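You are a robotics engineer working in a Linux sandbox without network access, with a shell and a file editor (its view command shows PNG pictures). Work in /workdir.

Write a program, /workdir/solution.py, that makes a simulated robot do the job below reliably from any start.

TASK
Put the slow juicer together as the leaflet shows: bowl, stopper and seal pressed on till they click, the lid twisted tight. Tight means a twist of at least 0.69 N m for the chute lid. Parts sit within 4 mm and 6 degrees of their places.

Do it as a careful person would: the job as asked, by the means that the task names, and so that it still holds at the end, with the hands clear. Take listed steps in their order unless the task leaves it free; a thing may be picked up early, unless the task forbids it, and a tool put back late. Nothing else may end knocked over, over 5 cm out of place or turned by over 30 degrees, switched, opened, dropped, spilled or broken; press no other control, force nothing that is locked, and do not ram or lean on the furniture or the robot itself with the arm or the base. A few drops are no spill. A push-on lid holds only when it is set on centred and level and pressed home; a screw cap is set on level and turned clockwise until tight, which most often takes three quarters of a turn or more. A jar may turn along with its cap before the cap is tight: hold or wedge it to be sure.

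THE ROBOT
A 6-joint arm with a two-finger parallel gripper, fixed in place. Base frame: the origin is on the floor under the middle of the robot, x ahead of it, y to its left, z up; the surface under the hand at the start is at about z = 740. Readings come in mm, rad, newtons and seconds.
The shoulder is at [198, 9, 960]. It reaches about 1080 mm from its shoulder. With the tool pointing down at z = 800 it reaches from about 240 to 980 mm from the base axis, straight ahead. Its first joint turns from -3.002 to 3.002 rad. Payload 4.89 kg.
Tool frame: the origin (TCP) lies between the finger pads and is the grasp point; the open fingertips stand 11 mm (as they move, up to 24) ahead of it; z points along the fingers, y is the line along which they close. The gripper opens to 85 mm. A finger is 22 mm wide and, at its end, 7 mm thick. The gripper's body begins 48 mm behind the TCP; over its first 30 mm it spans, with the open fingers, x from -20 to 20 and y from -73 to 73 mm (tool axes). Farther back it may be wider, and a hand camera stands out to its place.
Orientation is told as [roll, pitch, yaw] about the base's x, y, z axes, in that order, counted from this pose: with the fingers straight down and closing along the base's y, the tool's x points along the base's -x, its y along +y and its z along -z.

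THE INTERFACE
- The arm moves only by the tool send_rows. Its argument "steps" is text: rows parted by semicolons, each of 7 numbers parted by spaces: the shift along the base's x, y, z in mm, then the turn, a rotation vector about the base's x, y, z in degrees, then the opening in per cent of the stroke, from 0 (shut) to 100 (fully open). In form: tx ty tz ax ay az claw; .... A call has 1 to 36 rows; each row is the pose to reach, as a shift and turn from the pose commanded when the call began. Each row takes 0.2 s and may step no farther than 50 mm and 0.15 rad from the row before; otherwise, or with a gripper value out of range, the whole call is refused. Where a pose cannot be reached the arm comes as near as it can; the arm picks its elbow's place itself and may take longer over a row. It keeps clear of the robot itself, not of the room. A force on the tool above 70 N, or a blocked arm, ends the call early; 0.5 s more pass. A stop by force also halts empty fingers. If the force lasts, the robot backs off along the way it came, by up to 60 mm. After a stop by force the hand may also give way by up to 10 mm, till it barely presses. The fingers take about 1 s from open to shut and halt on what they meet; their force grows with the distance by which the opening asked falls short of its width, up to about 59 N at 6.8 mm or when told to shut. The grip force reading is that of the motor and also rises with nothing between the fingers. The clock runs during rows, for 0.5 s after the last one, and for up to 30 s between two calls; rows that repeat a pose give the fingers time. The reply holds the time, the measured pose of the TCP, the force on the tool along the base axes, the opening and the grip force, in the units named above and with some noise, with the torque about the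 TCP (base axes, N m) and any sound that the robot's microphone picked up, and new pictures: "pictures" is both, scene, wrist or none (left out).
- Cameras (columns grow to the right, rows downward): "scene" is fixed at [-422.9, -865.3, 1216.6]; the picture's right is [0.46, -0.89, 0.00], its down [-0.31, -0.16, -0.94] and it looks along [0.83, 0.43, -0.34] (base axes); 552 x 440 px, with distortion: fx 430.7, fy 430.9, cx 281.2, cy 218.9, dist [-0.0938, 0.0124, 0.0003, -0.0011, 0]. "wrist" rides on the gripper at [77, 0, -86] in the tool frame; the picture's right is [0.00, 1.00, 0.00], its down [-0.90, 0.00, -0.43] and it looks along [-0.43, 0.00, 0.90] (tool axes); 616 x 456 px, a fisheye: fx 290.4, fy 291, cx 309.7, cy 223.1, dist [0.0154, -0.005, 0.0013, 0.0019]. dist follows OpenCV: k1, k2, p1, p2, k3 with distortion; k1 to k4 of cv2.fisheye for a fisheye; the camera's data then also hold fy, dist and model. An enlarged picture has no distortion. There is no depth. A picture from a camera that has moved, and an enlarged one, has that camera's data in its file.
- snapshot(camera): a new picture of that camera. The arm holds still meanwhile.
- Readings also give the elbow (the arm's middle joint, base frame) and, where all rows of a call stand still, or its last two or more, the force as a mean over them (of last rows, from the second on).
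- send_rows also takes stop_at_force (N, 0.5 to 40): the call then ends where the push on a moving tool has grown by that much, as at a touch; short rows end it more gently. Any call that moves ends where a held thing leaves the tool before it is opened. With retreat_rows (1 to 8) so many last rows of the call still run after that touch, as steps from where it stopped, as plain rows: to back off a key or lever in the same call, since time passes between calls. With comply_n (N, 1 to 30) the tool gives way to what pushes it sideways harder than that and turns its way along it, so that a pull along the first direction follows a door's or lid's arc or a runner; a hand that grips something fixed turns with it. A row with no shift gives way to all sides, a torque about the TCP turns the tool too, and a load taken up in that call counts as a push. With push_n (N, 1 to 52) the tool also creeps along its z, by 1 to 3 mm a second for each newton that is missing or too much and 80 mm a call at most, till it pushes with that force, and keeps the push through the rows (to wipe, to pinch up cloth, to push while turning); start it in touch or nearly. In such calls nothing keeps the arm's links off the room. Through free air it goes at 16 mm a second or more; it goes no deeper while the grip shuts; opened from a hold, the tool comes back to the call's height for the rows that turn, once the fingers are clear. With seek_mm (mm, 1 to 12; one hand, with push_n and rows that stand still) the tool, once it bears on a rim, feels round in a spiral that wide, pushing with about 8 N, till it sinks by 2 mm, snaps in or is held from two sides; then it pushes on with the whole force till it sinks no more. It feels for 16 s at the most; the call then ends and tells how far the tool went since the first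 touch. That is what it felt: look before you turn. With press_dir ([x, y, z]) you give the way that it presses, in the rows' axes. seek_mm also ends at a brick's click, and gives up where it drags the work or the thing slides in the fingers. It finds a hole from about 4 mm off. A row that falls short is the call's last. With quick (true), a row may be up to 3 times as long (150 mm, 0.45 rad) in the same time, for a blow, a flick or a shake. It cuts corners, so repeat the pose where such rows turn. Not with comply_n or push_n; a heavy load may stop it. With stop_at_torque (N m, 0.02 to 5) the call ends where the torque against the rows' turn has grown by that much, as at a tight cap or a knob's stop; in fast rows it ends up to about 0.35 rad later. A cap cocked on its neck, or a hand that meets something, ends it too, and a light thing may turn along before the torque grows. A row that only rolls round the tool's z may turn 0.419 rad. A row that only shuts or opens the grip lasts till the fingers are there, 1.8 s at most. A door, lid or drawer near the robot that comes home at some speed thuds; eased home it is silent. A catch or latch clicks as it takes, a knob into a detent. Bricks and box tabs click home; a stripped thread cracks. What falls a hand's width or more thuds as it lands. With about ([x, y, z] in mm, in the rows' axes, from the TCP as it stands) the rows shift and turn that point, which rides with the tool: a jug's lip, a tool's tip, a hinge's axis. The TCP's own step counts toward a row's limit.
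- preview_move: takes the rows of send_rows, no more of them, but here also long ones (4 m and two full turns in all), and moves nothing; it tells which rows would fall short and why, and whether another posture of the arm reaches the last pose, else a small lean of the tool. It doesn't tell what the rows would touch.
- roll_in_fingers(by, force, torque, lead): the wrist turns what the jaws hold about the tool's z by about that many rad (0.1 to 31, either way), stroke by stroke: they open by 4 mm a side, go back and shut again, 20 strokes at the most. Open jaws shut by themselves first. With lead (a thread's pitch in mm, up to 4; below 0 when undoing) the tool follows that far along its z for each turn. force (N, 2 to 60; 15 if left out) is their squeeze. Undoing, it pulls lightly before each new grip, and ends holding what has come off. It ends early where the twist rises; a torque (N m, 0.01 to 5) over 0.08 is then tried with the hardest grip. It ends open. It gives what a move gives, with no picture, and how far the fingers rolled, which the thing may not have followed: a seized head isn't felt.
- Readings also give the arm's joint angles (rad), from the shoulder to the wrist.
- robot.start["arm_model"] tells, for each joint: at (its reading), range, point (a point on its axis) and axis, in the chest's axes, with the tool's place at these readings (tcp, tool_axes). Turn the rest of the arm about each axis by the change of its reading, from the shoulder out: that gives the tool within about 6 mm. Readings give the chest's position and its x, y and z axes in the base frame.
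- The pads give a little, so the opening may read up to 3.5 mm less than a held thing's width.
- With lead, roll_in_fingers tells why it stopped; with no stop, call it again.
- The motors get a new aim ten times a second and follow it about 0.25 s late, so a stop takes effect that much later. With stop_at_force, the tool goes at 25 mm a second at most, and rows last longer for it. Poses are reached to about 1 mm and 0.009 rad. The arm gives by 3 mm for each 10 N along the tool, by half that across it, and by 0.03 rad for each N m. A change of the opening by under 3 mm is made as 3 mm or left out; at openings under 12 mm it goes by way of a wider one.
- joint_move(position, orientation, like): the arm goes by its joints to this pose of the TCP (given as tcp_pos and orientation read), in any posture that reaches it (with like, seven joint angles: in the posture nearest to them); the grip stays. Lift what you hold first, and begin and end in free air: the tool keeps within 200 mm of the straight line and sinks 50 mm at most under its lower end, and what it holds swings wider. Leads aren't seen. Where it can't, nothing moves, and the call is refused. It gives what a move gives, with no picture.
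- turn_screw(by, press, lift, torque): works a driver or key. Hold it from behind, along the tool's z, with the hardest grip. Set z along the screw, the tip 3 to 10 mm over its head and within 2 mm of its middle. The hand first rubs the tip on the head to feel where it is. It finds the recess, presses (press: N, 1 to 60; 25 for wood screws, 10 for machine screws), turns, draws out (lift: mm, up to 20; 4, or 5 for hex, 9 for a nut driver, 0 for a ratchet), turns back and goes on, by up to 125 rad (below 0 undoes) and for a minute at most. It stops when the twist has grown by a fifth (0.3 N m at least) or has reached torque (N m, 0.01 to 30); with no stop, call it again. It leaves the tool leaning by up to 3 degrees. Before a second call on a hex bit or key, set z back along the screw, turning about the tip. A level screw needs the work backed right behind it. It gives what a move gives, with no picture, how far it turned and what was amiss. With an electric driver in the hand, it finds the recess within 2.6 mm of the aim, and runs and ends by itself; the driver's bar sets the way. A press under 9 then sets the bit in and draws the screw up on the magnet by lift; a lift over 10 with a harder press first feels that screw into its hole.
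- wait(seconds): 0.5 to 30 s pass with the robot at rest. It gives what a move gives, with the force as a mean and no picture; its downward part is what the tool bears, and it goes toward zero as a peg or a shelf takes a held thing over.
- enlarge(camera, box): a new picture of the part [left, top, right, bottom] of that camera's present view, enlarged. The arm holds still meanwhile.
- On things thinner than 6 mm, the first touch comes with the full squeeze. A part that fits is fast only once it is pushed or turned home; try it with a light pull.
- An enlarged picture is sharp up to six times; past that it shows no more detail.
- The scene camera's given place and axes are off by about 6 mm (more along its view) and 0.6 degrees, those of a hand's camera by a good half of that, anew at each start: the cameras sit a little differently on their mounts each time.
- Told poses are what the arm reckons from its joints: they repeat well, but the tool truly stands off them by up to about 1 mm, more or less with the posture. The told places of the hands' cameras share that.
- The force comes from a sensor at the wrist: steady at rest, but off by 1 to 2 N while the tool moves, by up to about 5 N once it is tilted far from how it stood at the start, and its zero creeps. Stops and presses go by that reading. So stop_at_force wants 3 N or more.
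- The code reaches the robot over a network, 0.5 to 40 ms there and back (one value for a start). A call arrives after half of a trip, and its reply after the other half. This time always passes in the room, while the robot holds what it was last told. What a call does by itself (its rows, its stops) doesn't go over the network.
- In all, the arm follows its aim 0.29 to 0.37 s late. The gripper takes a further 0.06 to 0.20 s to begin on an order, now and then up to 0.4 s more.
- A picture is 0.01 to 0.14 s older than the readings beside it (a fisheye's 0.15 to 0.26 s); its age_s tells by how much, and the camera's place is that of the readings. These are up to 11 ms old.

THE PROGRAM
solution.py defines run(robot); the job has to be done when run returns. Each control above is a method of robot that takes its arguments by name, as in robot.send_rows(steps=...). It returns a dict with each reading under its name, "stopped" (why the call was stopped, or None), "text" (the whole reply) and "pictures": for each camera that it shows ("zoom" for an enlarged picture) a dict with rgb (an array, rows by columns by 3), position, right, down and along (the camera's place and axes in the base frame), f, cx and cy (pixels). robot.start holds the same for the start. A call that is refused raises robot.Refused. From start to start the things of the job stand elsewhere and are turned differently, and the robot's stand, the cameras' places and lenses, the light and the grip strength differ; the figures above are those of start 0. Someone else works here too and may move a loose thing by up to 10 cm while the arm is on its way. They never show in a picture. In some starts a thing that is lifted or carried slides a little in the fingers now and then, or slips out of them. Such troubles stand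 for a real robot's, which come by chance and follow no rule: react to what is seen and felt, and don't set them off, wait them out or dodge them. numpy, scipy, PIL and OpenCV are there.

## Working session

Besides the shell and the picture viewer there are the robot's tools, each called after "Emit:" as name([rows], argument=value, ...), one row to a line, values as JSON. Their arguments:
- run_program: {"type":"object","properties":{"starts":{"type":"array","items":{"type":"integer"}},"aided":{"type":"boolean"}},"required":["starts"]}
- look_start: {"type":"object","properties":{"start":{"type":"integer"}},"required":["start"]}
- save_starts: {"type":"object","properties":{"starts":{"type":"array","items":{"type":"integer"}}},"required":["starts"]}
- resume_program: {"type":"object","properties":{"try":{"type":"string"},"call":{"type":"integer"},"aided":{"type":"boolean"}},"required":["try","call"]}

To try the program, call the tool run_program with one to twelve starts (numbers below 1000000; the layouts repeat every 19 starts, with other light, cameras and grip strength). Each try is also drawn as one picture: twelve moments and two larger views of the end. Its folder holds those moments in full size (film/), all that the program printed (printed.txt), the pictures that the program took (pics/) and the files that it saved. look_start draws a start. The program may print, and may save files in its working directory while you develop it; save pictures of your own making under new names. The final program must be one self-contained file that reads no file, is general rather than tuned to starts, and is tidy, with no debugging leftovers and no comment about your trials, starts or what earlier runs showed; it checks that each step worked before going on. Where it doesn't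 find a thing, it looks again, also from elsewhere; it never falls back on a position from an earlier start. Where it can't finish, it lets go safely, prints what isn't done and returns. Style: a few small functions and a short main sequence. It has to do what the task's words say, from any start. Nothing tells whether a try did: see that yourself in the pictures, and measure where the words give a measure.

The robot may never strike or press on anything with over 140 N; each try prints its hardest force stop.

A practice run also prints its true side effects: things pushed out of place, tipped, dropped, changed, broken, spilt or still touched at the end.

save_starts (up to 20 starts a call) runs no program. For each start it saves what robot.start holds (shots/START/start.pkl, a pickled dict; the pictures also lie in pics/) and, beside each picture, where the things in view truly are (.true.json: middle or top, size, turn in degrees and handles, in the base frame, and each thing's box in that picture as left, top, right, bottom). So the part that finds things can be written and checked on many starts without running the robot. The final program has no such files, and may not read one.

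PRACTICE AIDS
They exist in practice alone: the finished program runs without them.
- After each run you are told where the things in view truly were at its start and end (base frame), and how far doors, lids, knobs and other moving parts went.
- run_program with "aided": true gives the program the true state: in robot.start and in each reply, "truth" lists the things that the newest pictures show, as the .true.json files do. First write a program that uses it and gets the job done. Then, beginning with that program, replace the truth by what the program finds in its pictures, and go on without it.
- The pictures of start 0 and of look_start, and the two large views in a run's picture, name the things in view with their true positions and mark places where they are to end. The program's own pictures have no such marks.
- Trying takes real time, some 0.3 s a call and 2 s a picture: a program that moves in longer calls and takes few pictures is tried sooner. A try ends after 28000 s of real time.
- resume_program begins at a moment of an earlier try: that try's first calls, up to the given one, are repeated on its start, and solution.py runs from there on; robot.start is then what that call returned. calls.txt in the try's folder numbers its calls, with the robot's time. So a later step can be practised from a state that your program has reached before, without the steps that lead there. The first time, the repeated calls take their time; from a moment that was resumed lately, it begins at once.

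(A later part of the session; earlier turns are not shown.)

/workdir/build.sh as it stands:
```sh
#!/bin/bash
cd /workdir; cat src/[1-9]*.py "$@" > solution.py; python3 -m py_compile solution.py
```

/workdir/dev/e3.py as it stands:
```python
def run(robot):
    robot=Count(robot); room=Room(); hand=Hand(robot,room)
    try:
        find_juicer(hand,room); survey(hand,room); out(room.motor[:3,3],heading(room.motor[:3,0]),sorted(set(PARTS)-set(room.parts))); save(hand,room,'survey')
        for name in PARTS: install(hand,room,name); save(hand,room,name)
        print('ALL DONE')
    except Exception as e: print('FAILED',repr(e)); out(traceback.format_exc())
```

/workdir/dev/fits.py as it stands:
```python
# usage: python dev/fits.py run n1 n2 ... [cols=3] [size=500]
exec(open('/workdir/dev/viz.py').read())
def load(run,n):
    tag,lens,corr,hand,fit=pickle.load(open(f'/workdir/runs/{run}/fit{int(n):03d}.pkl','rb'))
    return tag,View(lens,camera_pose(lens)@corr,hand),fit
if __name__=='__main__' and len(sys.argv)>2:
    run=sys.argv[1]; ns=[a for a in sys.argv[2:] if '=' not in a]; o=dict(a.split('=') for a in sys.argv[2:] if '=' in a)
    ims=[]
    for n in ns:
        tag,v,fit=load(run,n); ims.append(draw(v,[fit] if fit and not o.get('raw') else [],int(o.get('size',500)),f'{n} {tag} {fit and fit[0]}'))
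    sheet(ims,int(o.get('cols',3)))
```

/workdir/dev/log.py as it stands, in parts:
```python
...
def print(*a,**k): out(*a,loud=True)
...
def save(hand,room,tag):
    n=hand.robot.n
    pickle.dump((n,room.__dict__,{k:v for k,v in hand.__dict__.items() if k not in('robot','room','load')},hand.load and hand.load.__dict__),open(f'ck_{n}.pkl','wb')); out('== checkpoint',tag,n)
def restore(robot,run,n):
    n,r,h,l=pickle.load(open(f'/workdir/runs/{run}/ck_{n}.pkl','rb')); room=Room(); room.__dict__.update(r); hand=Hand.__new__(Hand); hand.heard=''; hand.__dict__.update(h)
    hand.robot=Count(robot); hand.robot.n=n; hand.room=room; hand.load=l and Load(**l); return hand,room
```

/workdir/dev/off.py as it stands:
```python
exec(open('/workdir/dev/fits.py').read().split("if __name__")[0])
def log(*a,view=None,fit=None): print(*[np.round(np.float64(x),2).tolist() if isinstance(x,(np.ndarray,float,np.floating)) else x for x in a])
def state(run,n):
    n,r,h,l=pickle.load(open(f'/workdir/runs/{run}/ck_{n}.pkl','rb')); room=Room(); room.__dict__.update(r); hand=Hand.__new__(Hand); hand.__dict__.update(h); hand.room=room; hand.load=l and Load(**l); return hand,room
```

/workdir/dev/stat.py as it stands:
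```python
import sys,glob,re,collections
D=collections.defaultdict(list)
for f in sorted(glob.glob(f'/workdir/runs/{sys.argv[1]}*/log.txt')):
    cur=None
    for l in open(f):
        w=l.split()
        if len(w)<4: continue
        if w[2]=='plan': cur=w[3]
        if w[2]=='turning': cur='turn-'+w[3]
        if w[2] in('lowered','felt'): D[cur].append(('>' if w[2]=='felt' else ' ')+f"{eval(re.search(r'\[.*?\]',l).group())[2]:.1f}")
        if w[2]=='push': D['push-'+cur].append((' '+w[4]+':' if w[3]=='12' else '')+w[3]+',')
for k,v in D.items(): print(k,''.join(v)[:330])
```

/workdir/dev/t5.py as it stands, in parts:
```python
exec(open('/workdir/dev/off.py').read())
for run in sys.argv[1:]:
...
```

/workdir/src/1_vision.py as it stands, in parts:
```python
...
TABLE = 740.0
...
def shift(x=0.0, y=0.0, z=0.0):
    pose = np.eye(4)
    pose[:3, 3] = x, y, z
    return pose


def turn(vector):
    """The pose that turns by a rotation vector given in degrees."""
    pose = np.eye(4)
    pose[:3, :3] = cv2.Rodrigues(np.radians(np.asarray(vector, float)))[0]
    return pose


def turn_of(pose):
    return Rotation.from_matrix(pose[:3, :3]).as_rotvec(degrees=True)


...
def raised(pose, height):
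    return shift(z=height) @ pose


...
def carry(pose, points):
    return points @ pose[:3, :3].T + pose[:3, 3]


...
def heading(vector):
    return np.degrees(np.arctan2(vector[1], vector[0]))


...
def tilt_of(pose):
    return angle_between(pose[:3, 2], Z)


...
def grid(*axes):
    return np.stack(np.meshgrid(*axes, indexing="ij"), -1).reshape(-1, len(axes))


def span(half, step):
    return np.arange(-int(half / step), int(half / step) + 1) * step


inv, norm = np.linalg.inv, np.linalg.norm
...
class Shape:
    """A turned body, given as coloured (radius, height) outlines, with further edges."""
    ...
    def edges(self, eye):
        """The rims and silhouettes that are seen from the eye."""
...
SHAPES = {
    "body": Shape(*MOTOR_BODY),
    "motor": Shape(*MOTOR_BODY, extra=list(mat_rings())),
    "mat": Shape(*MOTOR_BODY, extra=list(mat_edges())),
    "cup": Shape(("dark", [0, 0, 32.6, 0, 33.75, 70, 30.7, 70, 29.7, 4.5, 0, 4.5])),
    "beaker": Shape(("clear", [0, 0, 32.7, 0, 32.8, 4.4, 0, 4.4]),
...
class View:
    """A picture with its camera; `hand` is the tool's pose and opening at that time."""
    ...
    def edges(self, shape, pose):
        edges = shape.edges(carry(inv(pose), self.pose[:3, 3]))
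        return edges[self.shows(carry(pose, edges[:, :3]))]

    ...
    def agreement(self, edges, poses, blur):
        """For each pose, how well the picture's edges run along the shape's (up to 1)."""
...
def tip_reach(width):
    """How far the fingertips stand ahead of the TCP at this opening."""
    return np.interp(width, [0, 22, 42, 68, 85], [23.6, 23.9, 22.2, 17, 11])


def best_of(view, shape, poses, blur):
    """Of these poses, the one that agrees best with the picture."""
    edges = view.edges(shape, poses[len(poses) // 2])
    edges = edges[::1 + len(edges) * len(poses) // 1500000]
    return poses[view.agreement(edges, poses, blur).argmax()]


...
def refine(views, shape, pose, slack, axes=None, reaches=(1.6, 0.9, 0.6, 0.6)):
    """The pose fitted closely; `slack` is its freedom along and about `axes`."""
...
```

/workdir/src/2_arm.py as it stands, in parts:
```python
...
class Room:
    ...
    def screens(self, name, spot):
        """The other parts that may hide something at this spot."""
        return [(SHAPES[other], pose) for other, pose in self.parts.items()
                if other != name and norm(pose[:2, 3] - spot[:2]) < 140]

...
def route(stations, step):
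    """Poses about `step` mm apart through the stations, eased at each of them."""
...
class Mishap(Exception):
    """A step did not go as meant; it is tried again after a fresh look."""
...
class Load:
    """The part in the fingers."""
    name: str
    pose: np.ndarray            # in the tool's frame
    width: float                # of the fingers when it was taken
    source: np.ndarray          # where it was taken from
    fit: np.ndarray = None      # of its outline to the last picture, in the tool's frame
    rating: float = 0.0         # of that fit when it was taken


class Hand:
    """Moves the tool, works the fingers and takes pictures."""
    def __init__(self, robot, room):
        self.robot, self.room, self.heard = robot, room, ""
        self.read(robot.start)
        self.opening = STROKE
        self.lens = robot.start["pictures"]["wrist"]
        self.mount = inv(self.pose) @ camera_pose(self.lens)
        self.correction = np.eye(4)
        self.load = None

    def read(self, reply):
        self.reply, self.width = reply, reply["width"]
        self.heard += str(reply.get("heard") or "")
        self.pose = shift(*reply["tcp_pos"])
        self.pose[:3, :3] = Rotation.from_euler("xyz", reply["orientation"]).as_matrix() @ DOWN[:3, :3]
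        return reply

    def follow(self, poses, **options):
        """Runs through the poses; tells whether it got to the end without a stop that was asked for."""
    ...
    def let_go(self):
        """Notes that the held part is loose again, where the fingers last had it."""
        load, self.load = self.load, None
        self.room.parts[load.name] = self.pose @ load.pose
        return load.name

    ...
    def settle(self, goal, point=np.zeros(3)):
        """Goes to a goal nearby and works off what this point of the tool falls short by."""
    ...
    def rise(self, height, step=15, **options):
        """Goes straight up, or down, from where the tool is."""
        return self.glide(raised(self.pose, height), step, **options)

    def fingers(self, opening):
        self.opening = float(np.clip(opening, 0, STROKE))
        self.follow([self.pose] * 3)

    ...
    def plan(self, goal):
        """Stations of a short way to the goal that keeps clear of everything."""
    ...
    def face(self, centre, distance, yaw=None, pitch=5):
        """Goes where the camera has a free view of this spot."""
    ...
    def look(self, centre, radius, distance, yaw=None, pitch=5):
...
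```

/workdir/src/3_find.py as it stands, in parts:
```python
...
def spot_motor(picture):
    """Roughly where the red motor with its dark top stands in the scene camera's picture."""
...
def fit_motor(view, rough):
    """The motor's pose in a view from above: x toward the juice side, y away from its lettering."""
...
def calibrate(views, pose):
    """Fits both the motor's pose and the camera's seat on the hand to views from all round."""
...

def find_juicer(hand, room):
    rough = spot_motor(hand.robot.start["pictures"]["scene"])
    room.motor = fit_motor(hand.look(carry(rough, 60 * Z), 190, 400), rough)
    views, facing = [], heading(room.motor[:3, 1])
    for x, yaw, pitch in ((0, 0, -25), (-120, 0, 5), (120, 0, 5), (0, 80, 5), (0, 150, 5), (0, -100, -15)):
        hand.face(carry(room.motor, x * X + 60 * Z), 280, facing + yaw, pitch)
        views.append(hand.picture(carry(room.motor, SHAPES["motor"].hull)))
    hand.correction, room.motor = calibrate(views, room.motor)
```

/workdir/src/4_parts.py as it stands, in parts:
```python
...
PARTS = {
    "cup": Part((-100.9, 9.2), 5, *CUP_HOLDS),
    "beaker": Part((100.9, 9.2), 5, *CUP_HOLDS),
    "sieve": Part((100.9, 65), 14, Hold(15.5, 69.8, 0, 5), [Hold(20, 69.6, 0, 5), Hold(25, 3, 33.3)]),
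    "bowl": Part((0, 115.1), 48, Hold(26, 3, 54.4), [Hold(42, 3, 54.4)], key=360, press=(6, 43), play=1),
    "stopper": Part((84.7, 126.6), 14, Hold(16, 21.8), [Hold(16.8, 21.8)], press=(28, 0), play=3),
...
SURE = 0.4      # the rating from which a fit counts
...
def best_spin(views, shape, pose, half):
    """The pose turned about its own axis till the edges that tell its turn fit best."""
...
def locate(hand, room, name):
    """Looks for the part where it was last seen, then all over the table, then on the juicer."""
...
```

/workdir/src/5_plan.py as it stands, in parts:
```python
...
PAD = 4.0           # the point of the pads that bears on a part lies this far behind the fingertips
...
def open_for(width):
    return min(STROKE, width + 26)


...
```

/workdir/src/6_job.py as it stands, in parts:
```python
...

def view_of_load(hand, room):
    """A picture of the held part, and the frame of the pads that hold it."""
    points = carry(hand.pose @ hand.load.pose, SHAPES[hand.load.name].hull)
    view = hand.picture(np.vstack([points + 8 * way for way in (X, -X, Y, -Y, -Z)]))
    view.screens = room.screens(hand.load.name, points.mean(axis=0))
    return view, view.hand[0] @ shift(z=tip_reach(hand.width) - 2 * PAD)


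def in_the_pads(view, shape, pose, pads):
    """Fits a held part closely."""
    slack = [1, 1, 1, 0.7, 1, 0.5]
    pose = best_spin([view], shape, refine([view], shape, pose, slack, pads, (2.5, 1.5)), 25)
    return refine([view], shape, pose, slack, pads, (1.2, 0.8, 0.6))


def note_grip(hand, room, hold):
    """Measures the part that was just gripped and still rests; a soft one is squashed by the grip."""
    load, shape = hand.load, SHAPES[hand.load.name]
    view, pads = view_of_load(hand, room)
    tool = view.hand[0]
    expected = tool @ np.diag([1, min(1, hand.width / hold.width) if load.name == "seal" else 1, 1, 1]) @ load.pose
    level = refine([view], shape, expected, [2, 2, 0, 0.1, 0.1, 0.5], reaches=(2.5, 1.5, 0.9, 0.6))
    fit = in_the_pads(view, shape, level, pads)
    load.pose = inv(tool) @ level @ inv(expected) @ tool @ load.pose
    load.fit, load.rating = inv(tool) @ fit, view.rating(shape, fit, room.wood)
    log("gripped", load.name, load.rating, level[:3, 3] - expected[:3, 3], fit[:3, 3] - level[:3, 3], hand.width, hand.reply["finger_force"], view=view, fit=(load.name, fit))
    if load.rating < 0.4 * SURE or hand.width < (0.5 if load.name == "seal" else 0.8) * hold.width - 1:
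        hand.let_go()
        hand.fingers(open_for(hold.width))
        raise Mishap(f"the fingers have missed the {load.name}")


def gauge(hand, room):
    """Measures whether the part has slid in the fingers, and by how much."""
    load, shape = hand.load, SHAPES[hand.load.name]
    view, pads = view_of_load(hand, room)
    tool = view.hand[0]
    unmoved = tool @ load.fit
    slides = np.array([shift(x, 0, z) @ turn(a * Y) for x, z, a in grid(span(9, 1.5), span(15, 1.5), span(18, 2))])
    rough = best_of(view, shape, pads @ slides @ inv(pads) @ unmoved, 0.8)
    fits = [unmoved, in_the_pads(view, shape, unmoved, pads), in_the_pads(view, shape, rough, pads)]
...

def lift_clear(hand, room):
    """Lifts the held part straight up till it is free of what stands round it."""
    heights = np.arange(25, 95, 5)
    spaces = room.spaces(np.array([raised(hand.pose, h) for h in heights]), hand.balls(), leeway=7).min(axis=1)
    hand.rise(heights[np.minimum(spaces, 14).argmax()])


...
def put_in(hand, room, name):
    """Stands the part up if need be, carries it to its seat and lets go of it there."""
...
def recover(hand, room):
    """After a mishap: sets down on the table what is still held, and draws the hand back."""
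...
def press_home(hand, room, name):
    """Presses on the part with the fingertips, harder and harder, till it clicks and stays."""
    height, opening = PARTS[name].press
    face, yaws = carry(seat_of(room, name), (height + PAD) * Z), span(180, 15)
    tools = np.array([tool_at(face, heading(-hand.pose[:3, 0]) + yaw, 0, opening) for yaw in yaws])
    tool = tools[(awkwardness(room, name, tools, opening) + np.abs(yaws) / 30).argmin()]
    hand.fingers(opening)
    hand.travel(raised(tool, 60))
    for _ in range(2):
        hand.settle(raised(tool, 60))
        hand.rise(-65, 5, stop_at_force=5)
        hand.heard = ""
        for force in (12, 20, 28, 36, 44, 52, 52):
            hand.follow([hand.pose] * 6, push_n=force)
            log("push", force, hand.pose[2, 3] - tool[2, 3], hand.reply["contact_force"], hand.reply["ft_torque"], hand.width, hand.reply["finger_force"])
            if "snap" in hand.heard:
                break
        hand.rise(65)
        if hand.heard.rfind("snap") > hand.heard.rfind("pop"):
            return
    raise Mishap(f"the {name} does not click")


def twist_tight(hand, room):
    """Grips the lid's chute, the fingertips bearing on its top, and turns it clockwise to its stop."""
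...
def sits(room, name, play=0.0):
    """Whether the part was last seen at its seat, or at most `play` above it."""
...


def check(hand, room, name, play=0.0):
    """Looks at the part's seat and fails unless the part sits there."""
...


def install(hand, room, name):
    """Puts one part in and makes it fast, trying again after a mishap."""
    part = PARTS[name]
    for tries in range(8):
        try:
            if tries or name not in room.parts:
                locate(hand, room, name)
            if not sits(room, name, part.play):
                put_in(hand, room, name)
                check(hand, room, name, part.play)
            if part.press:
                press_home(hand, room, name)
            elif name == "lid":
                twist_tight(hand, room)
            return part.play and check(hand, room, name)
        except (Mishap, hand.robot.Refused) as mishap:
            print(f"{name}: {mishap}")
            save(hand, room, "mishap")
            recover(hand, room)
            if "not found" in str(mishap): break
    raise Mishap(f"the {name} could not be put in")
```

Emit:
run_program(starts=[5,7,8,11,13,14])

```text
start 5: the program ran to its end; ended at 875 s after 462 calls; force stops 0; side effects: none; picture: runs/050_start5/film.png
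truly, at the start (base frame, mm): juice beaker middle [276.0, -543.0, 775.0], turned 11.0 degrees; pulp cup middle [630.0, -194.0, 775.0], turned 101.0 degrees; froth sieve middle [322.0, -407.0, 754.0], turned 113.0 degrees; wiper frame middle [346.0, -697.0, 770.0], turned -63.0 degrees; strainer basket middle [503.0, -737.0, 776.0], turned 161.0 degrees; auger middle [553.0, -267.0, 770.0], turned -20.0 degrees; hopper middle [727.0, -509.0, 762.0], turned -111.0 degrees; pusher middle [656.0, -606.0, 785.0], turned -39.0 degrees; juicer bowl middle [775.0, -292.0, 766.0], turned -57.0 degrees; spout stopper middle [415.0, -575.0, 754.0], turned 15.0 degrees; shaft seal middle [480.0, -423.0, 747.0], turned 146.0 degrees; chute lid middle [940.0, -544.0, 789.0], turned 156.0 degrees; juicer motor middle [573.0, -474.0, 821.0], turned -135.0 degrees
truly, at the end (base frame, mm): juice beaker middle [502.0, -545.0, 784.0], turned 115.0 degrees; pulp cup middle [643.0, -402.0, 784.0], turned -4.0 degrees; froth sieve middle [501.0, -545.0, 819.0], turned 84.0 degrees; wiper frame middle [346.0, -697.0, 770.0], turned -63.0 degrees; strainer basket middle [503.0, -737.0, 776.0], turned 161.0 degrees; auger middle [553.0, -267.0, 770.0], turned -20.0 degrees; hopper middle [727.0, -509.0, 762.0], turned -111.0 degrees; pusher middle [656.0, -606.0, 785.0], turned -39.0 degrees; juicer bowl middle [572.0, -475.0, 881.0], turned -135.0 degrees; spout stopper middle [513.0, -534.0, 881.0], turned -103.0 degrees; shaft seal middle [480.0, -423.0, 747.0], turned 146.0 degrees; chute lid middle [940.0, -544.0, 789.0], turned 156.0 degrees; juicer motor middle [573.0, -474.0, 821.0], turned -135.0 degrees; leaflet middle [729.0, -792.0, 873.0], turned -135.0 degrees
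stopper: the stopper does not click
stopper: the stopper does not click
stopper: the stopper does not click
stopper: the stopper does not click
stopper: the stopper does not click
stopper: the stopper does not click
stopper: the stopper does not click
stopper: the stopper does not click
FAILED Mishap('the stopper could not be put in')

start 7: the program ran to its end; ended at 855 s after 441 calls; force stops 0; side effects: none; picture: runs/050_start7/film.png
truly, at the start (base frame, mm): juice beaker middle [189.0, -607.0, 775.0], turned -160.0 degrees; pulp cup middle [591.0, -215.0, 775.0], turned 65.0 degrees; froth sieve middle [314.0, -518.0, 754.0], turned -129.0 degrees; wiper frame middle [282.0, -732.0, 770.0], turned 3.0 degrees; strainer basket middle [479.0, -782.0, 776.0], turned 154.0 degrees; auger middle [519.0, -357.0, 770.0], turned 3.0 degrees; hopper middle [656.0, -597.0, 762.0], turned -147.0 degrees; pusher middle [561.0, -658.0, 785.0], turned 16.0 degrees; juicer bowl middle [724.0, -367.0, 766.0], turned 127.0 degrees; spout stopper middle [386.0, -450.0, 754.0], turned 37.0 degrees; shaft seal middle [444.0, -401.0, 747.0], turned 145.0 degrees; chute lid middle [861.0, -541.0, 789.0], turned -41.0 degrees
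truly, at the end (base frame, mm): juice beaker middle [432.0, -616.0, 784.0], turned -38.0 degrees; pulp cup middle [573.0, -475.0, 784.0], turned -54.0 degrees; froth sieve middle [431.0, -617.0, 819.0], turned -159.0 degrees; wiper frame middle [503.0, -545.0, 892.0], turned 18.0 degrees; strainer basket middle [503.0, -545.0, 899.0], turned 156.0 degrees; auger middle [502.0, -544.0, 906.0], turned 47.0 degrees; hopper middle [503.0, -545.0, 1005.0], turned 139.0 degrees; pusher middle [503.0, -545.0, 994.0], turned -119.0 degrees; juicer bowl middle [501.0, -545.0, 881.0], turned -135.0 degrees; spout stopper middle [442.0, -605.0, 881.0], turned -53.0 degrees; chute lid middle [502.0, -544.0, 946.0], turned -146.0 degrees; juicer motor middle [502.0, -544.0, 821.0], turned -135.0 degrees
ALL DONE

start 8: the program ran to its end; ended at 918 s after 447 calls; force stops 0; side effects: none; picture: runs/050_start8/film.png
truly, at the start (base frame, mm): juice beaker middle [194.0, -462.0, 775.0], turned 141.0 degrees; pulp cup middle [649.0, -87.0, 775.0], turned -97.0 degrees; froth sieve middle [339.0, -324.0, 754.0], turned 127.0 degrees; wiper frame middle [357.0, -515.0, 770.0], turned -176.0 degrees; strainer basket middle [470.0, -621.0, 776.0], turned 172.0 degrees; auger middle [434.0, -224.0, 770.0], turned -138.0 degrees; hopper middle [697.0, -437.0, 762.0], turned -32.0 degrees; pusher middle [544.0, -523.0, 785.0], turned -35.0 degrees; juicer bowl middle [757.0, -231.0, 766.0], turned -64.0 degrees; spout stopper middle [380.0, -263.0, 754.0], turned 68.0 degrees; shaft seal middle [523.0, -175.0, 747.0], turned 141.0 degrees; chute lid middle [938.0, -398.0, 789.0], turned -120.0 degrees
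truly, at the end (base frame, mm): juice beaker middle [467.0, -439.0, 784.0], turned -101.0 degrees; pulp cup middle [608.0, -297.0, 784.0], turned 158.0 degrees; froth sieve middle [466.0, -439.0, 819.0], turned 100.0 degrees; wiper frame middle [537.0, -367.0, 892.0], turned -159.0 degrees; strainer basket middle [538.0, -368.0, 899.0], turned -157.0 degrees; auger middle [538.0, -368.0, 906.0], turned -135.0 degrees; hopper middle [537.0, -369.0, 1005.0], turned -18.0 degrees; pusher middle [537.0, -368.0, 994.0], turned -79.0 degrees; juicer bowl middle [537.0, -368.0, 881.0], turned -135.0 degrees; spout stopper middle [477.0, -428.0, 881.0], turned 85.0 degrees; chute lid middle [537.0, -368.0, 946.0], turned 136.0 degrees; juicer motor middle [537.0, -368.0, 821.0], turned -135.0 degrees; leaflet middle [711.0, -674.0, 873.0], turned -135.0 degrees
cup: the cup is not where it was
auger: the auger has left the fingers
auger: the auger has left the fingers
ALL DONE

start 11: the program ran to its end; ended at 821 s after 424 calls; force stops 0; side effects: none; picture: runs/050_start11/film.png
truly, at the start (base frame, mm): 
truly, at the end (base frame, mm): juice beaker middle [467.0, -439.0, 784.0], turned -17.0 degrees; pulp cup middle [609.0, -297.0, 784.0], turned 118.0 degrees; froth sieve middle [467.0, -440.0, 819.0], turned 142.0 degrees; wiper frame middle [538.0, -369.0, 892.0], turned -110.0 degrees; strainer basket middle [538.0, -368.0, 899.0], turned 154.0 degrees; auger middle [538.0, -368.0, 906.0], turned -132.0 degrees; hopper middle [537.0, -368.0, 1005.0], turned -70.0 degrees; pusher middle [537.0, -368.0, 994.0], turned 169.0 degrees; juicer bowl middle [537.0, -368.0, 881.0], turned -135.0 degrees; spout stopper middle [477.0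, -428.0, 881.0], turned -155.0 degrees; chute lid middle [537.0, -368.0, 946.0], turned -26.0 degrees; juicer motor middle [537.0, -368.0, 821.0], turned -135.0 degrees; leaflet middle [706.0, -678.0, 873.0], turned -135.0 degrees
ALL DONE

start 13: the program ran to its end; ended at 950 s after 467 calls; force stops 0; side effects: none; picture: runs/050_start13/film.png
truly, at the start (base frame, mm): 
truly, at the end (base frame, mm): juice beaker middle [537.0, -581.0, 784.0], turned -109.0 degrees; froth sieve middle [537.0, -581.0, 819.0], turned 136.0 degrees; wiper frame middle [607.0, -510.0, 892.0], turned -39.0 degrees; strainer basket middle [606.0, -510.0, 899.0], turned -7.0 degrees; auger middle [608.0, -509.0, 906.0], turned -136.0 degrees; hopper middle [608.0, -509.0, 1005.0], turned 90.0 degrees; pusher middle [608.0, -510.0, 994.0], turned 31.0 degrees; juicer bowl middle [607.0, -510.0, 881.0], turned -135.0 degrees; spout stopper middle [548.0, -569.0, 881.0], turned -95.0 degrees; shaft seal middle [607.0, -510.0, 869.0], turned 167.0 degrees; chute lid middle [608.0, -509.0, 946.0], turned -90.0 degrees; juicer motor middle [608.0, -509.0, 821.0], turned -135.0 degrees; leaflet middle [777.0, -819.0, 873.0], turned -135.0 degrees
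basket: the basket has left the fingers
ALL DONE

start 14: the program ran to its end; ended at 848 s after 434 calls; force stops 0; side effects: none; picture: runs/050_start14/film.png
truly, at the start (base frame, mm): 
truly, at the end (base frame, mm): juice beaker middle [396.0, -581.0, 784.0], turned -22.0 degrees; pulp cup middle [537.0, -438.0, 784.0], turned 108.0 degrees; froth sieve middle [396.0, -582.0, 819.0], turned 128.0 degrees; wiper frame middle [467.0, -510.0, 892.0], turned -33.0 degrees; strainer basket middle [467.0, -510.0, 899.0], turned 46.0 degrees; auger middle [467.0, -510.0, 906.0], turned -133.0 degrees; hopper middle [467.0, -510.0, 1005.0], turned 79.0 degrees; pusher middle [467.0, -510.0, 994.0], turned -105.0 degrees; juicer bowl middle [466.0, -510.0, 881.0], turned -135.0 degrees; spout stopper middle [407.0, -569.0, 881.0], turned 176.0 degrees; chute lid middle [467.0, -509.0, 946.0], turned 22.0 degrees; juicer motor middle [467.0, -509.0, 821.0], turned -135.0 degrees; leaflet middle [639.0, -799.0, 873.0], turned -133.0 degrees
beaker: the beaker has left the fingers
ALL DONE
```

```bash
cd /workdir && grep -n "plan stopper" -A48 runs/050_start5/log.txt | cut -c1-200; python dev/stat.py 050
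```

```text
91: 205  398.4 plan stopper 3.34 [-0.0, -0.0, -75.0] [-0.0, 0.0, -134.98]
92- 207  404.4 see stopper 0.75 [-0.33, 0.75, 0.0] 0.0 #51
93- 210  409.8 see stopper 0.61 [-0.05, 0.03, 0.0] 0.0 #52
94- 213  413.0 gripped stopper 0.5 [0.18, 0.24, 0.0] [0.59, -1.26, -1.36] 20.8 40.4 #53
95- 215  414.5 gauge stopper [0.4, 0.51, 0.59] 2 [-0.91, -0.15, 2.4] [0.09, 3.69, 0.0] 20.8 #54
96- 217  419.8 gauge stopper [0.44, 0.48, 0.47] 0 [-0.0, -0.0, 0.0] [-0.0, 0.0, -0.0] 20.8 #55
97- 220  424.2 lowered [0.23, -0.27, 6.45] [-0.6, -0.2, 0.2] True
98- 221  427.2    ! send_rows stopped in row 3: it sank and bears again, or is held from two sides {'the tool went since the first touch': [-0.5, -0.9, -1.0], 'heard': 'snap'} [514.4, -532.1, 907.3]
99- 222  427.2 gauge stopper [0.14, 0.56, 0.45] 1 [1.58, -0.05, -2.17] [0.08, -0.38, -0.0] 21.5 #56
100- 222  427.2 felt [0.11, 0.05, 0.33] [-0.9, -0.7, 1.3] [0.09, 0.02, 0.01]
101- 228  437.2 look stopper seat_fits [0.77, 0.76, 0.44, 0.23] [0.2, -0.02, 0.08] [512.69, -533.8, 880.68] 1.41 #57
102- 228  437.2 look# #58
103- 233  447.9 push 12 1.5 [-1.7, 2.4, 12.9] [0.08, -0.03, -0.02] 0.0 42.6
104- 234  449.7 push 20 1.4 [-2.0, 1.1, 18.4] [0.09, 0.01, -0.01] 0.0 42.4
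105- 235  451.5 push 28 1.4 [-3.2, 3.0, 28.1] [0.15, 0.04, -0.02] 0.0 42.9
106- 236  453.3 push 36 1.3 [-3.6, 3.6, 34.0] [0.23, 0.06, -0.02] 0.0 42.9
107- 237  455.1 push 44 1.3 [-4.6, 5.5, 44.7] [0.28, 0.1, -0.01] 0.0 43.2
108- 238  456.9 push 52 1.2 [-5.3, 7.0, 52.6] [0.32, 0.14, -0.02] 0.0 42.7
109- 239  458.7 push 52 1.2 [-2.6, 5.9, 52.1] [0.36, 0.08, -0.03] 0.0 43.3
110- 243  468.2 push 12 1.4 [-1.9, 2.1, 13.1] [0.12, -0.02, 0.01] 0.0 42.7
111- 244  470.0 push 20 1.3 [-1.6, 2.4, 18.7] [0.17, 0.06, -0.02] 0.0 42.8
112- 245  471.9 push 28 1.3 [-3.2, 4.6, 27.1] [0.25, 0.08, 0.0] 0.0 42.9
113- 246  473.7 push 36 1.2 [-3.4, 3.7, 36.0] [0.29, 0.14, 0.0] 0.0 42.5
114- 247  475.5 push 44 1.1 [-4.2, 4.9, 44.2] [0.34, 0.13, -0.01] 0.0 42.6
115- 248  477.3 push 52 1.0 [-5.1, 6.8, 53.2] [0.42, 0.19, 0.02] 0.0 42.8
116- 249  479.1 push 52 1.0 [-4.7, 6.3, 52.2] [0.41, 0.2, -0.01] 0.0 42.4
117- 250  481.3 stopper: the stopper does not click
118- 250  481.3 == checkpoint mishap 250
119- 255  490.5 look stopper seat_fits [0.75, 0.75, 0.29, 0.2] [0.07, -0.14, -0.2] [512.56, -533.82, 880.39] 1.82 #59
120- 255  490.5 look# #60
121- 260  500.6 push 12 1.5 [-1.7, 2.2, 11.4] [0.03, -0.03, -0.03] 0.0 43.0
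122- 261  502.4 push 20 1.4 [-2.6, 3.8, 19.0] [0.05, -0.05, -0.01] 0.0 42.5
123- 262  504.3 push 28 1.4 [-0.6, 4.6, 27.1] [0.08, -0.05, -0.04] 0.0 43.0
124- 263  506.1 push 36 1.3 [-1.1, 6.9, 36.6] [0.17, 0.08, -0.01] 0.0 42.4
125- 264  507.9 push 44 1.3 [-1.9, 8.1, 45.0] [0.24, 0.12, -0.02] 0.0 42.9
126- 265  509.7 push 52 1.3 [-2.7, 9.0, 51.0] [0.27, 0.09, -0.01] 0.0 42.8
127- 266  511.5 push 52 1.3 [-2.9, 9.5, 53.3] [0.27, 0.11, -0.01] 0.0 42.9
128- 273  523.9 push 12 1.4 [-1.5, 1.6, 11.2] [0.13, -0.02, 0.0] 0.0 43.0
129- 274  525.7 push 20 1.3 [-2.9, 3.2, 19.6] [0.21, -0.05, 0.01] 0.0 42.8
130- 275  527.5 push 28 1.3 [-0.5, 1.6, 26.3] [0.12, -0.06, -0.03] 0.0 42.9
131- 276  529.4 push 36 1.2 [-1.4, 3.1, 36.1] [0.2, -0.03, 0.0] 0.0 43.0
132- 277  531.2 push 44 1.2 [-2.0, 4.7, 45.0] [0.25, 0.02, 0.0] 0.0 42.9
133- 278  533.0 push 52 1.1 [-2.9, 5.9, 52.7] [0.3, -0.01, 0.0] 0.0 42.9
134- 279  534.8 push 52 1.1 [-3.0, 6.1, 52.7] [0.27, -0.01, -0.01] 0.0 42.6
135- 280  537.0 stopper: the stopper does not click
136- 280  537.0 == checkpoint mishap 280
137- 285  546.0 look stopper seat_fits [0.77, 0.77, 0.29, 0.2] [0.24, -0.27, -0.07] [512.52, -533.73, 880.52] 1.71 #61
138- 285  546.0 look# #62
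139- 290  555.9 push 12 1.4 [-1.2, 2.8, 12.7] [-0.01, 0.1, -0.03] 0.0 42.9
cup  -0.3 -0.2 -0.2 -0.2 0.5 -0.8
beaker  -0.3 -0.4 -0.4 -0.2 0.0 -0.2
sieve  -0.2 -0.1 0.1 0.1 0.2 0.5
bowl  2.0 1.6 1.5 1.3 1.2 1.6
push-bowl  1.7:12,20,28,36, 1.8:12,20,28, 2.1:12,20,28, 2.6:12,20,28,36,44, 3.3:12,20,28,36,44, 2.4:12,20,28,36,44,
turn-stopper  0.6 -0.5 0.5 -0.4 0.1 -0.5 2.6 0.8 -2.6 -0.4 -1.1 -0.1 0.2
stopper  1.2 2.0 10.8>2.6 6.5>0.3 0.6 1.3
push-stopper  1.7:12,20,28, 1.8:12,20, 1.8:12,20,28, 1.5:12,20,28,36,44,52,52, 1.4:12,20,28,36,44,52,52, 1.5:12,20,28,36,44,52,52, 1.4:12,20,28,36,44,52,52, 1.4:12,20,28,36,44,52,52, 1.4:12,20,28,36,44,52,52, 1.4:12,20,28,36,44,52,52, 1.2:12,20,28,36,44,52,52, 1.4:12,20,28,36,44,52,52, 1.3:12,20,28,36,44,52,52, 1.4:12,20,28,36,44,52,52, 1.3:
seal  36.6 33.4 33.2 36.3 34.5
push-seal  1.35:12,20, 1.55:12,20,28, 1.65:12,20,28, 2.65:12,20,28, 1.95:12,20,28,
frame  0.1 0.1 0.2 -0.6 -0.2
basket  0.7 0.0 0.0 0.1 0.0
auger  0.5 1.9 -0.1 2.8 0.4
lid  2.3 2.3 2.1 2.3 2.0
hopper  -0.0 -0.9 -0.2 0.4 0.3
pusher  0.7 0.5 0.3 0.3 0.7
turn-basket  -0.9
```

```bash
cd /workdir && python dev/fits.py 050_start5 52 53 54 55 56 57 size=420; grep -h "gripped\|gauge" runs/050_*/log.txt | awk '{print $3,$4}' | sort | uniq -c | head -0; for s in 8 13 14; do grep -n -B3 -A14 "has left" runs/050_start$s/log.txt | cut -c1-170 | grep -v "look#"; echo; done
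```

```text
144- 304  627.7 see auger 0.69 [-0.07, 0.12, 0.0] 0.41 #82
145- 307  631.0 gripped auger 0.59 [0.1, -0.08, 0.0] [0.21, -0.35, -0.96] 14.0 66.5 #83
146- 308  632.5    ! send_rows stopped in row 4: the held thing left the tool  [433.7, -223.0, 834.6]
147: 308  632.5 auger: the auger has left the fingers
148- 308  632.5 == checkpoint mishap 308
149- 313  641.8 look auger table_fits [0.71, 0.71, 0.69, 0.69] [-28.0, -174.28, -136.0] [433.56, -224.73, 769.6] 0.0 #84
151- 313  641.8 plan auger 0.56 [-0.0, -0.0, -47.52] [-0.0, -0.0, -45.04]
152- 315  655.3 see auger 0.74 [-0.1, -0.14, 0.0] 0.93 #86
153- 318  661.0 see auger 0.7 [-0.16, 0.57, 0.0] 0.52 #87
154- 321  664.3 gripped auger 0.56 [0.39, 0.21, 0.0] [0.29, -0.3, -0.86] 14.0 50.7 #88
155- 322  665.7    ! send_rows stopped in row 4: the held thing left the tool  [433.2, -224.3, 834.5]
156: 322  665.7 auger: the auger has left the fingers
157- 322  665.7 == checkpoint mishap 322
158- 327  675.2 look auger table_fits [0.7, 0.7, 0.69, 0.66] [-28.67, -172.83, -136.0] [435.05, -225.28, 769.6] 0.0 #89
160- 327  675.2 plan auger 0.53 [-0.0, -0.0, -49.07] [-0.0, -0.0, -45.04]
161- 329  688.3 see auger 0.74 [-0.47, 0.25, 0.0] 0.24 #91
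162- 332  694.0 see auger 0.69 [-0.11, 0.01, 0.0] 0.4 #92
163- 336  698.2 gripped auger 0.61 [0.27, 0.1, 0.0] [0.12, -0.22, -0.59] 14.0 66.7 #93
164- 338  699.9 gauge auger [0.6, 0.6, 0.61] 0 [0.0, 0.0, 0.0] [0.0, -0.0, 0.0] 14.0 #94
165- 340  705.8 gauge auger [0.56, 0.57, 0.56] 0 [-0.0, 0.0, 0.0] [-0.0, -0.0, -0.0] 14.0 #95
166- 342  713.4 lowered [0.27, -0.37, 0.4] [-0.9, -0.4, 1.0] True
167- 348  723.6 look auger seat_fits [0.59, 0.56, 0.31, 0.17] [0.05, 0.03, -0.15] [537.4, -368.07, 905.44] 1.07 #96
169- 348  723.6 == checkpoint auger 348
170- 348  723.6 plan lid 12.99 [-8.25, -13.71, -31.04] [-11.32, -11.31, -45.04]

124- 286  553.4 gripped basket 0.74 [-0.43, 1.84, 0.0] [0.03, 0.12, 0.29] 4.1 34.9 #71
125- 288  555.1 gauge basket [0.59, 0.59, 0.59] 0 [-0.0, -0.0, -0.0] [0.0, 0.0, -0.0] 4.1 #72
126- 289  558.1    ! send_rows stopped in row 7: the held thing left the tool  [479.1, -774.2, 929.4]
127: 289  558.1 basket: the basket has left the fingers
128- 289  558.1 == checkpoint mishap 289
129- 294  568.4 look basket table_fits [0.03, 0.03, 0.02, 0.02] [271.3, 144.04, -87.93] [536.41, -771.15, 780.45] 79.93 #73
131- 294  568.4 look basket tumbled_fits [0.15, 0.14, 0.11, 0.11] [188.86, 161.26, -47.71] [572.34, -739.35, 786.66] 139.2 #75
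133- 296  601.2 wide basket 0.65 [407.81, -812.96, 780.45] 79.93 #77
134- 300  611.7 look basket table_fits [0.73, 0.71, 0.71, 0.71] [334.95, 101.12, -87.93] [407.72, -813.4, 780.45] 79.93 #78
136- 300  611.7 turning basket 21.21 [67, 3, 43.05, 8] [-18.17, -39.25, -175.41] [-25.69, 30.62, -140.0] 79.93 0.0 [-60.8, 141.71, -3.95]
137- 302  621.9 see basket 0.55 [0.42, 0.75, 0.0] 0.15 #80
138- 306  628.7 see basket 0.44 [0.36, -0.13, 0.0] 0.31 #81
139- 310  633.0 gripped basket 0.35 [-0.58, 0.14, 0.0] [-0.62, -0.16, 1.04] 5.5 36.4 #82
140- 312  634.7 gauge basket [0.33, 0.33, 0.34] 0 [0.0, 0.0, 0.0] [0.0, 0.0, 0.0] 5.5 #83
141- 314  641.1 gauge basket [0.56, 0.58, 0.59] 0 [-0.0, -0.0, 0.0] [-0.0, 0.0, 0.0] 5.3 #84

27-  57  136.6 see beaker 0.77 [-0.11, 0.32, 0.0] 1.35 #8
28-  62  141.7 gripped beaker 0.78 [-0.31, -0.26, 0.0] [0.01, -0.06, -0.08] 65.9 16.5 #9
29-  63  144.0    ! send_rows stopped in row 4: the held thing left the tool  [448.7, -767.6, 828.6]
30:  63  144.0 beaker: the beaker has left the fingers
31-  63  144.0 == checkpoint mishap 63
32-  68  153.3 look beaker table_fits [0.8, 0.79, 0.79, 0.77] [95.13, 170.75, -9.2] [448.66, -768.53, 775.0] 0.0 #10
34-  68  153.3 plan beaker 2.61 [-0.0, -0.0, -75.06] [0.0, -0.0, 30.03]
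35-  70  162.6 see beaker 0.8 [0.2, 0.38, 0.0] 0.01 #12
36-  73  168.2 see beaker 0.77 [-0.21, 0.38, 0.0] 1.37 #13
37-  76  171.8 gripped beaker 0.79 [-0.2, -0.4, 0.0] [-0.02, -0.02, 0.03] 65.5 16.6 #14
38-  78  173.4 gauge beaker [0.79, 0.79, 0.79] 0 [-0.0, -0.0, 0.0] [0.0, -0.0, 0.0] 65.5 #15
39-  81  183.2 gauge beaker [0.75, 0.74, 0.74] 0 [0.0, -0.0, 0.0] [-0.0, 0.0, 0.0] 65.5 #16
40-  83  186.4 lowered [-0.45, -0.12, -0.4] [0.6, -0.3, 1.1] True
41-  89  196.7 look beaker seat_fits [0.8, 0.55] [-0.56, -0.08, -0.55] [395.47, -580.05, 783.65] 0.11 #17
43-  89  196.7 == checkpoint beaker 89
44-  89  196.7 plan sieve 1.7 [-0.0, -0.0, -89.97] [-0.0, 0.0, -104.97]
```

View /workdir/pics/g.png

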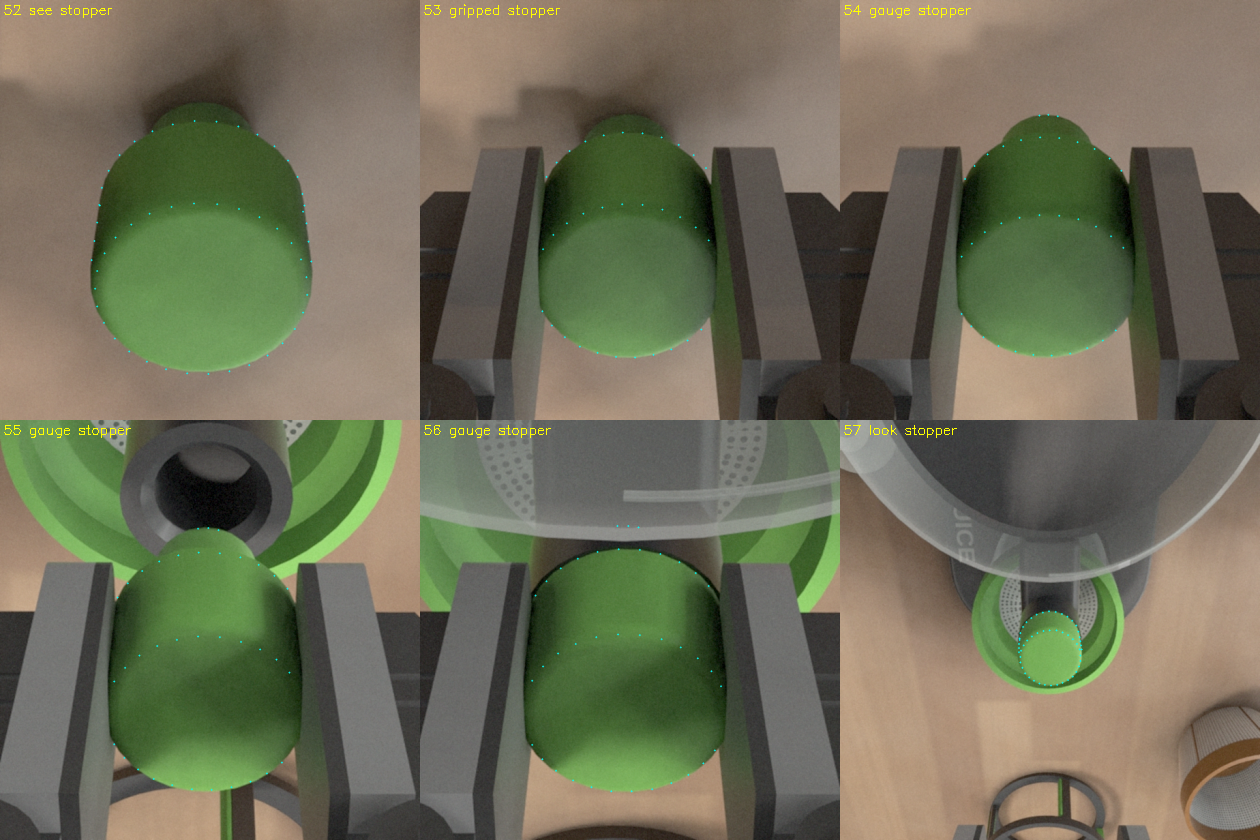

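```bash
cd /workdir && cat > dev/t6.py <<'E'
exec(open('/workdir/dev/off.py').read())
from scipy.optimize import minimize
V=[]
for run in sorted(os.listdir('runs')):
    if not run.startswith('050'): continue
    for l in open(f'runs/{run}/log.txt'):
        w=l.split()
        if len(w)>4 and w[2]=='see' and w[3]=='stopper':
            tag,v,fit=load(run,int(w[-1][1:])); V.append((v,fit[1]))
print(len(V),[round(tilt_of(p)) for v,p in V])
def mk(x): return Shape(("green",[0,0,x[0],0,x[1],x[2],x[1],x[3],x[4],x[3],x[4],x[5],x[6],28,0,28]))
x=np.array([5,6.5,2.3,14,10.93,26.8,10.3])
def score(x):
    s=mk(x); r=[]
    for v,p in V:
        q=refine([v],s,p,[4,4,0,0,0,2],shift(*p[:3,3]),(1,0.6)); r.append(v.agreement(v.edges(s,q),q[None],0)[0])
    return np.mean(r)
print(score(x))
for i,ds in ((6,(-1,-.6,-.3,.3)),(5,(-1,-.5,.5)),(0,(-.5,.5)),(1,(-.3,.3)),(2,(-.7,.7)),(3,(-.5,.5)),(4,(-.15,.15))):
    for d in ds:
        y=x.copy(); y[i]+=d; print(i,y[i],round(score(y),3))
E
python dev/t6.py
```

```text
38 [180, 180, 90, 90, 0, 0, 180, 180, 90, 90, 0, 0, 180, 180, 90, 90, 0, 0, 180, 180, 178, 178, 91, 91, 0, 0, 180, 180, 91, 91, 1, 1, 180, 180, 91, 91, 0, 0]
0.7393829971897519
6 9.3 0.699
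6 9.700000000000001 0.71
6 10.0 0.715
6 10.600000000000001 0.728
5 25.8 0.729
5 26.3 0.737
5 27.3 0.694
0 4.5 0.626
0 5.5 0.682
1 6.2 0.682
1 6.8 0.624
2 1.5999999999999999 0.692
2 3.0 0.732
3 13.5 0.696
3 14.5 0.745
4 10.78 0.699
4 11.08 0.722
```

```bash
cd /workdir && python - <<'E'
s=open('src/6_job.py').read()
a=s.index('def view_of_load'); b=s.index('def lift_clear')
s=s[:a]+'''def view_of_load(hand, room):
    points = carry(hand.pose @ hand.load.pose, SHAPES[hand.load.name].hull)
    view = hand.picture(np.vstack([points + 8 * way for way in (X, -X, Y, -Y, -Z)]))
    view.screens = room.screens(hand.load.name, points.mean(axis=0))
    return view


def held_fit(view, shape, expected, wood):
    """The best fit, in the tool's frame, of a part that may have slid or swung between the pads."""
    tool, width = view.hand
    pads, slack = tool @ shift(z=tip_reach(width) - 2 * PAD), [1, 1, 1, 0.7, 1, 0.5]
    slides = np.array([shift(x, 0, z) @ turn(a * Y) for x, z, a in grid(span(9, 1.5), span(15, 1.5), span(18, 2))])
    fits = [tool @ expected]
    for rough in fits[0], best_of(view, shape, pads @ slides @ inv(pads) @ fits[0], 0.8):
        pose = best_spin([view], shape, refine([view], shape, rough, slack, pads, (2.5, 1.5)), 25)
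        fits.append(refine([view], shape, pose, slack, pads, (1.2, 0.8, 0.6)))
    ratings = np.array([view.rating(shape, fit, wood) for fit in fits])
    log("held", ratings)
    return inv(tool) @ fits[np.argmax(ratings - [0, 0.03, 0.08])]


def held_rating(view, shape, fit, wood):
    return view.rating(shape, view.hand[0] @ fit, wood)


def note_grip(hand, room, hold):
    """Measures the part that was just gripped and still rests; a soft one is squashed by the grip."""
    load, shape, soft = hand.load, SHAPES[hand.load.name], hand.load.name == "seal"
    load.view = view = view_of_load(hand, room)
    tool = view.hand[0]
    expected = tool @ np.diag([1, min(1, hand.width / hold.width) if soft else 1, 1, 1]) @ load.pose
    level = refine([view], shape, expected, [2, 2, 0, 0.1, 0.1, 0.5], reaches=(2.5, 1.5, 0.9, 0.6))
    load.pose = inv(tool) @ level @ inv(expected) @ tool @ load.pose
    load.fit = held_fit(view, shape, inv(tool) @ level, room.wood)
    rating = held_rating(view, shape, load.fit, room.wood)
    log("gripped", load.name, rating, level[:3, 3] - expected[:3, 3], (tool @ load.fit)[:3, 3] - level[:3, 3], hand.width, hand.reply["finger_force"], view=view, fit=(load.name, tool @ load.fit))
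    if rating < 0.4 * SURE or hand.width < (0.5 if soft else 0.8) * hold.width - 1:
        hand.let_go()
        hand.fingers(open_for(hold.width))
        raise Mishap(f"the fingers have missed the {load.name}")


def gauge(hand, room):
    """Measures whether the part has slid in the fingers: then its new fit does not suit the picture before."""
    load, shape = hand.load, SHAPES[hand.load.name]
    view = view_of_load(hand, room)
    fit = held_fit(view, shape, load.fit, room.wood)
    old, new, now = (held_rating(*pair, room.wood) for pair in
                     ((load.view, shape, load.fit), (load.view, shape, fit), (view, shape, fit)))
    pose = fit @ inv(load.fit) @ load.pose
    log("gauge", load.name, old, new, now, pose[:3, 3] - load.pose[:3, 3], turn_of(pose @ inv(load.pose)), hand.width, view=view, fit=(load.name, view.hand[0] @ fit))
    if now < 0.4 * old:
        raise Mishap(f"the {load.name} has shifted in the fingers")
    if new < old - 0.03:
        load.pose, load.view = pose, view
    load.fit = fit


'''+s[b:]
s=s.replace('''    hand.travel(raised(tool, 60))
    for _ in range(2):
        hand.settle(raised(tool, 60))
        hand.rise(-65, 5, stop_at_force=5)
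        hand.heard = ""
        for force in (12, 20, 28, 36, 44, 52, 52):
            hand.follow([hand.pose] * 6, push_n=force)
            log("push", force, hand.pose[2, 3] - tool[2, 3], hand.reply["contact_force"], hand.reply["ft_torque"], hand.width, hand.reply["finger_force"])
            if "snap" in hand.heard:
                break
        hand.rise(65)
        if hand.heard.rfind("snap") > hand.heard.rfind("pop"):
            return
    raise Mishap(f"the {name} does not click")
''','''    hand.travel(raised(tool, 60))
    for _ in range(2):
        hand.settle(raised(tool, 60))
        hand.rise(-65, 5, stop_at_force=5)
        for force in (12, 20, 28, 36, 44, 52, 52):
            hand.follow([hand.pose] * 6, push_n=force)
            log("push", force, hand.pose[2, 3] - tool[2, 3], hand.reply["contact_force"], hand.reply["ft_torque"], hand.width, hand.reply["finger_force"])
            if hand.clicked:
                break
        hand.rise(65)
        if hand.clicked:
            return
    raise Mishap(f"the {name} does not click")
''')
a=s.index('def install(')
s=s[:a]+'''def install(hand, room, name):
    """Puts one part in and makes it fast, trying again after a mishap."""
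    part, hand.clicked = PARTS[name], False
    for tries in range(8):
        if tries or name not in room.parts:
            locate(hand, room, name)
        try:
            if not sits(room, name, part.play):
                put_in(hand, room, name)
                check(hand, room, name, part.play)
            if part.play:
                twist_tight(hand, room) if name == "lid" else press_home(hand, room, name)
                check(hand, room, name)
            return
        except (Mishap, hand.robot.Refused) as mishap:
            print(f"{name}: {mishap}")
            save(hand, room, "mishap")
            recover(hand, room)
    raise Mishap(f"the {name} could not be put in")
'''
open('src/6_job.py','w').write(s)

s=open('src/2_arm.py').read()
s=s.replace('''    fit: np.ndarray = None      # of its outline to the last picture, in the tool's frame
    rating: float = 0.0         # of that fit when it was taken
''','''    view: View = None           # of how it sits in the fingers
    fit: np.ndarray = None      # of its outline to that view, in the tool's frame
''')
s=s.replace('''self.robot, self.room, self.heard = robot, room, ""''','''self.robot, self.room, self.clicked = robot, room, False''')
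s=s.replace('''        self.heard += str(reply.get("heard") or "")
''','''        sounds = str(reply.get("heard"))
        if "snap" in sounds or "pop" in sounds:
            self.clicked = sounds.rfind("snap") > sounds.rfind("pop")
''')
open('src/2_arm.py','w').write(s)

s=open('src/3_find.py').read()
a=s.index('def find_juicer')
s=s[:a]+'''def overviews(hand):
    """Pictures to spot the motor in: the scene camera's, then the hand's from several places."""
    yield hand.robot.start["pictures"]["scene"]
    start = heading(hand.pose[:3, 3])
    for swing in (0, 25, 50, 75):
        hand.face(carry(turn((start + swing) * Z), 700 * X + TABLE * Z), 520, pitch=-15)
        for camera in ("wrist", "scene"):
            yield hand.robot.snapshot(camera=camera)["pictures"][camera]


def find_juicer(hand, room):
    """Finds the motor, and measures it and the hand's camera from all round."""
    def fits(view, pose):
        log("motor", view.agreement(view.edges(SHAPES["mat"], pose), pose[None], 0)[0], pose[:3, 3], heading(pose[:3, 0]))
        return view.agreement(view.edges(SHAPES["mat"], pose), pose[None], 1)[0] > 0.15
    for picture in overviews(hand):
        rough = spot_motor(picture)
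        with suppress(Mishap):
            view = hand.look(carry(rough, 60 * Z), 190, 400)
            pose = fit_motor(view, rough)
            log("motor1", view.agreement(view.edges(SHAPES["mat"], pose), pose[None], 1)[0], view=view, fit=("mat", pose))
            if fits(view, pose):
                break
    else:
        raise Mishap("the motor is not found")
    room.motor, views = pose, []
    for x, yaw, pitch in ((0, 0, -25), (-120, 0, 5), (120, 0, 5), (0, 80, 5), (0, 150, 5), (0, -100, -15)):
        hand.face(carry(pose, x * X + 60 * Z), 280, heading(pose[:3, 1]) + yaw, pitch)
        views.append(hand.picture(carry(pose, SHAPES["motor"].hull)))
    hand.correction, room.motor = calibrate(views, pose)
'''
open('src/3_find.py','w').write(s)

s=open('dev/log.py').read()
s=s.replace("hand.load and hand.load.__dict__),","hand.load and {**hand.load.__dict__,'view':hand.load.view and (hand.load.view.lens,hand.load.view.pose,hand.load.view.hand)}),")
s=s.replace("hand.load=l and Load(**l); return hand,room","hand.load=l and Load(**{**l,'view':l['view'] and View(*l['view'])}); return hand,room").replace("hand.heard=''","hand.clicked=False")
open('dev/log.py','w').write(s)
E
cat > dev/drop.py <<'E'


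# dev only: lets go of the load at a random point of a carry, to practise the recovery
DROP=dict(p=0.4,names=set(PARTS),done=set())
_travel=Hand.travel
def travel(self,goal):
    if not hasattr(Hand,'dice'): Hand.dice=np.random.default_rng(int(self.lens['rgb'].sum())%100000)
    if self.load and self.load.name in DROP['names'] and self.load.name not in DROP['done']:
        if self.load.name!='stopper' or Hand.dice.random()<.5: DROP['done'].add(self.load.name)
        if Hand.dice.random()<DROP['p']:
            DROP['done'].add(self.load.name)
            poses=route(self.plan(goal),28); k=Hand.dice.integers(1,len(poses)+1)
            self.follow(poses[:k]); load=self.load; self.load=None; keep=self.opening
            at=carry(inv(self.room.motor),(self.pose@load.pose)[:3,3])
            print('DROP',load.name,at.round().astype(int).tolist())
            self.opening=min(85,self.width+4); self.follow([self.pose]*2); self.opening=keep; self.load=load
            with suppress(Mishap): self.follow([self.pose]*2)
            if self.load: self.let_go()
            raise Mishap('-')
    _travel(self,goal)
Hand.travel=travel
E
./build.sh dev/log.py dev/e3.py dev/drop.py
```

```text
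(no output)
```

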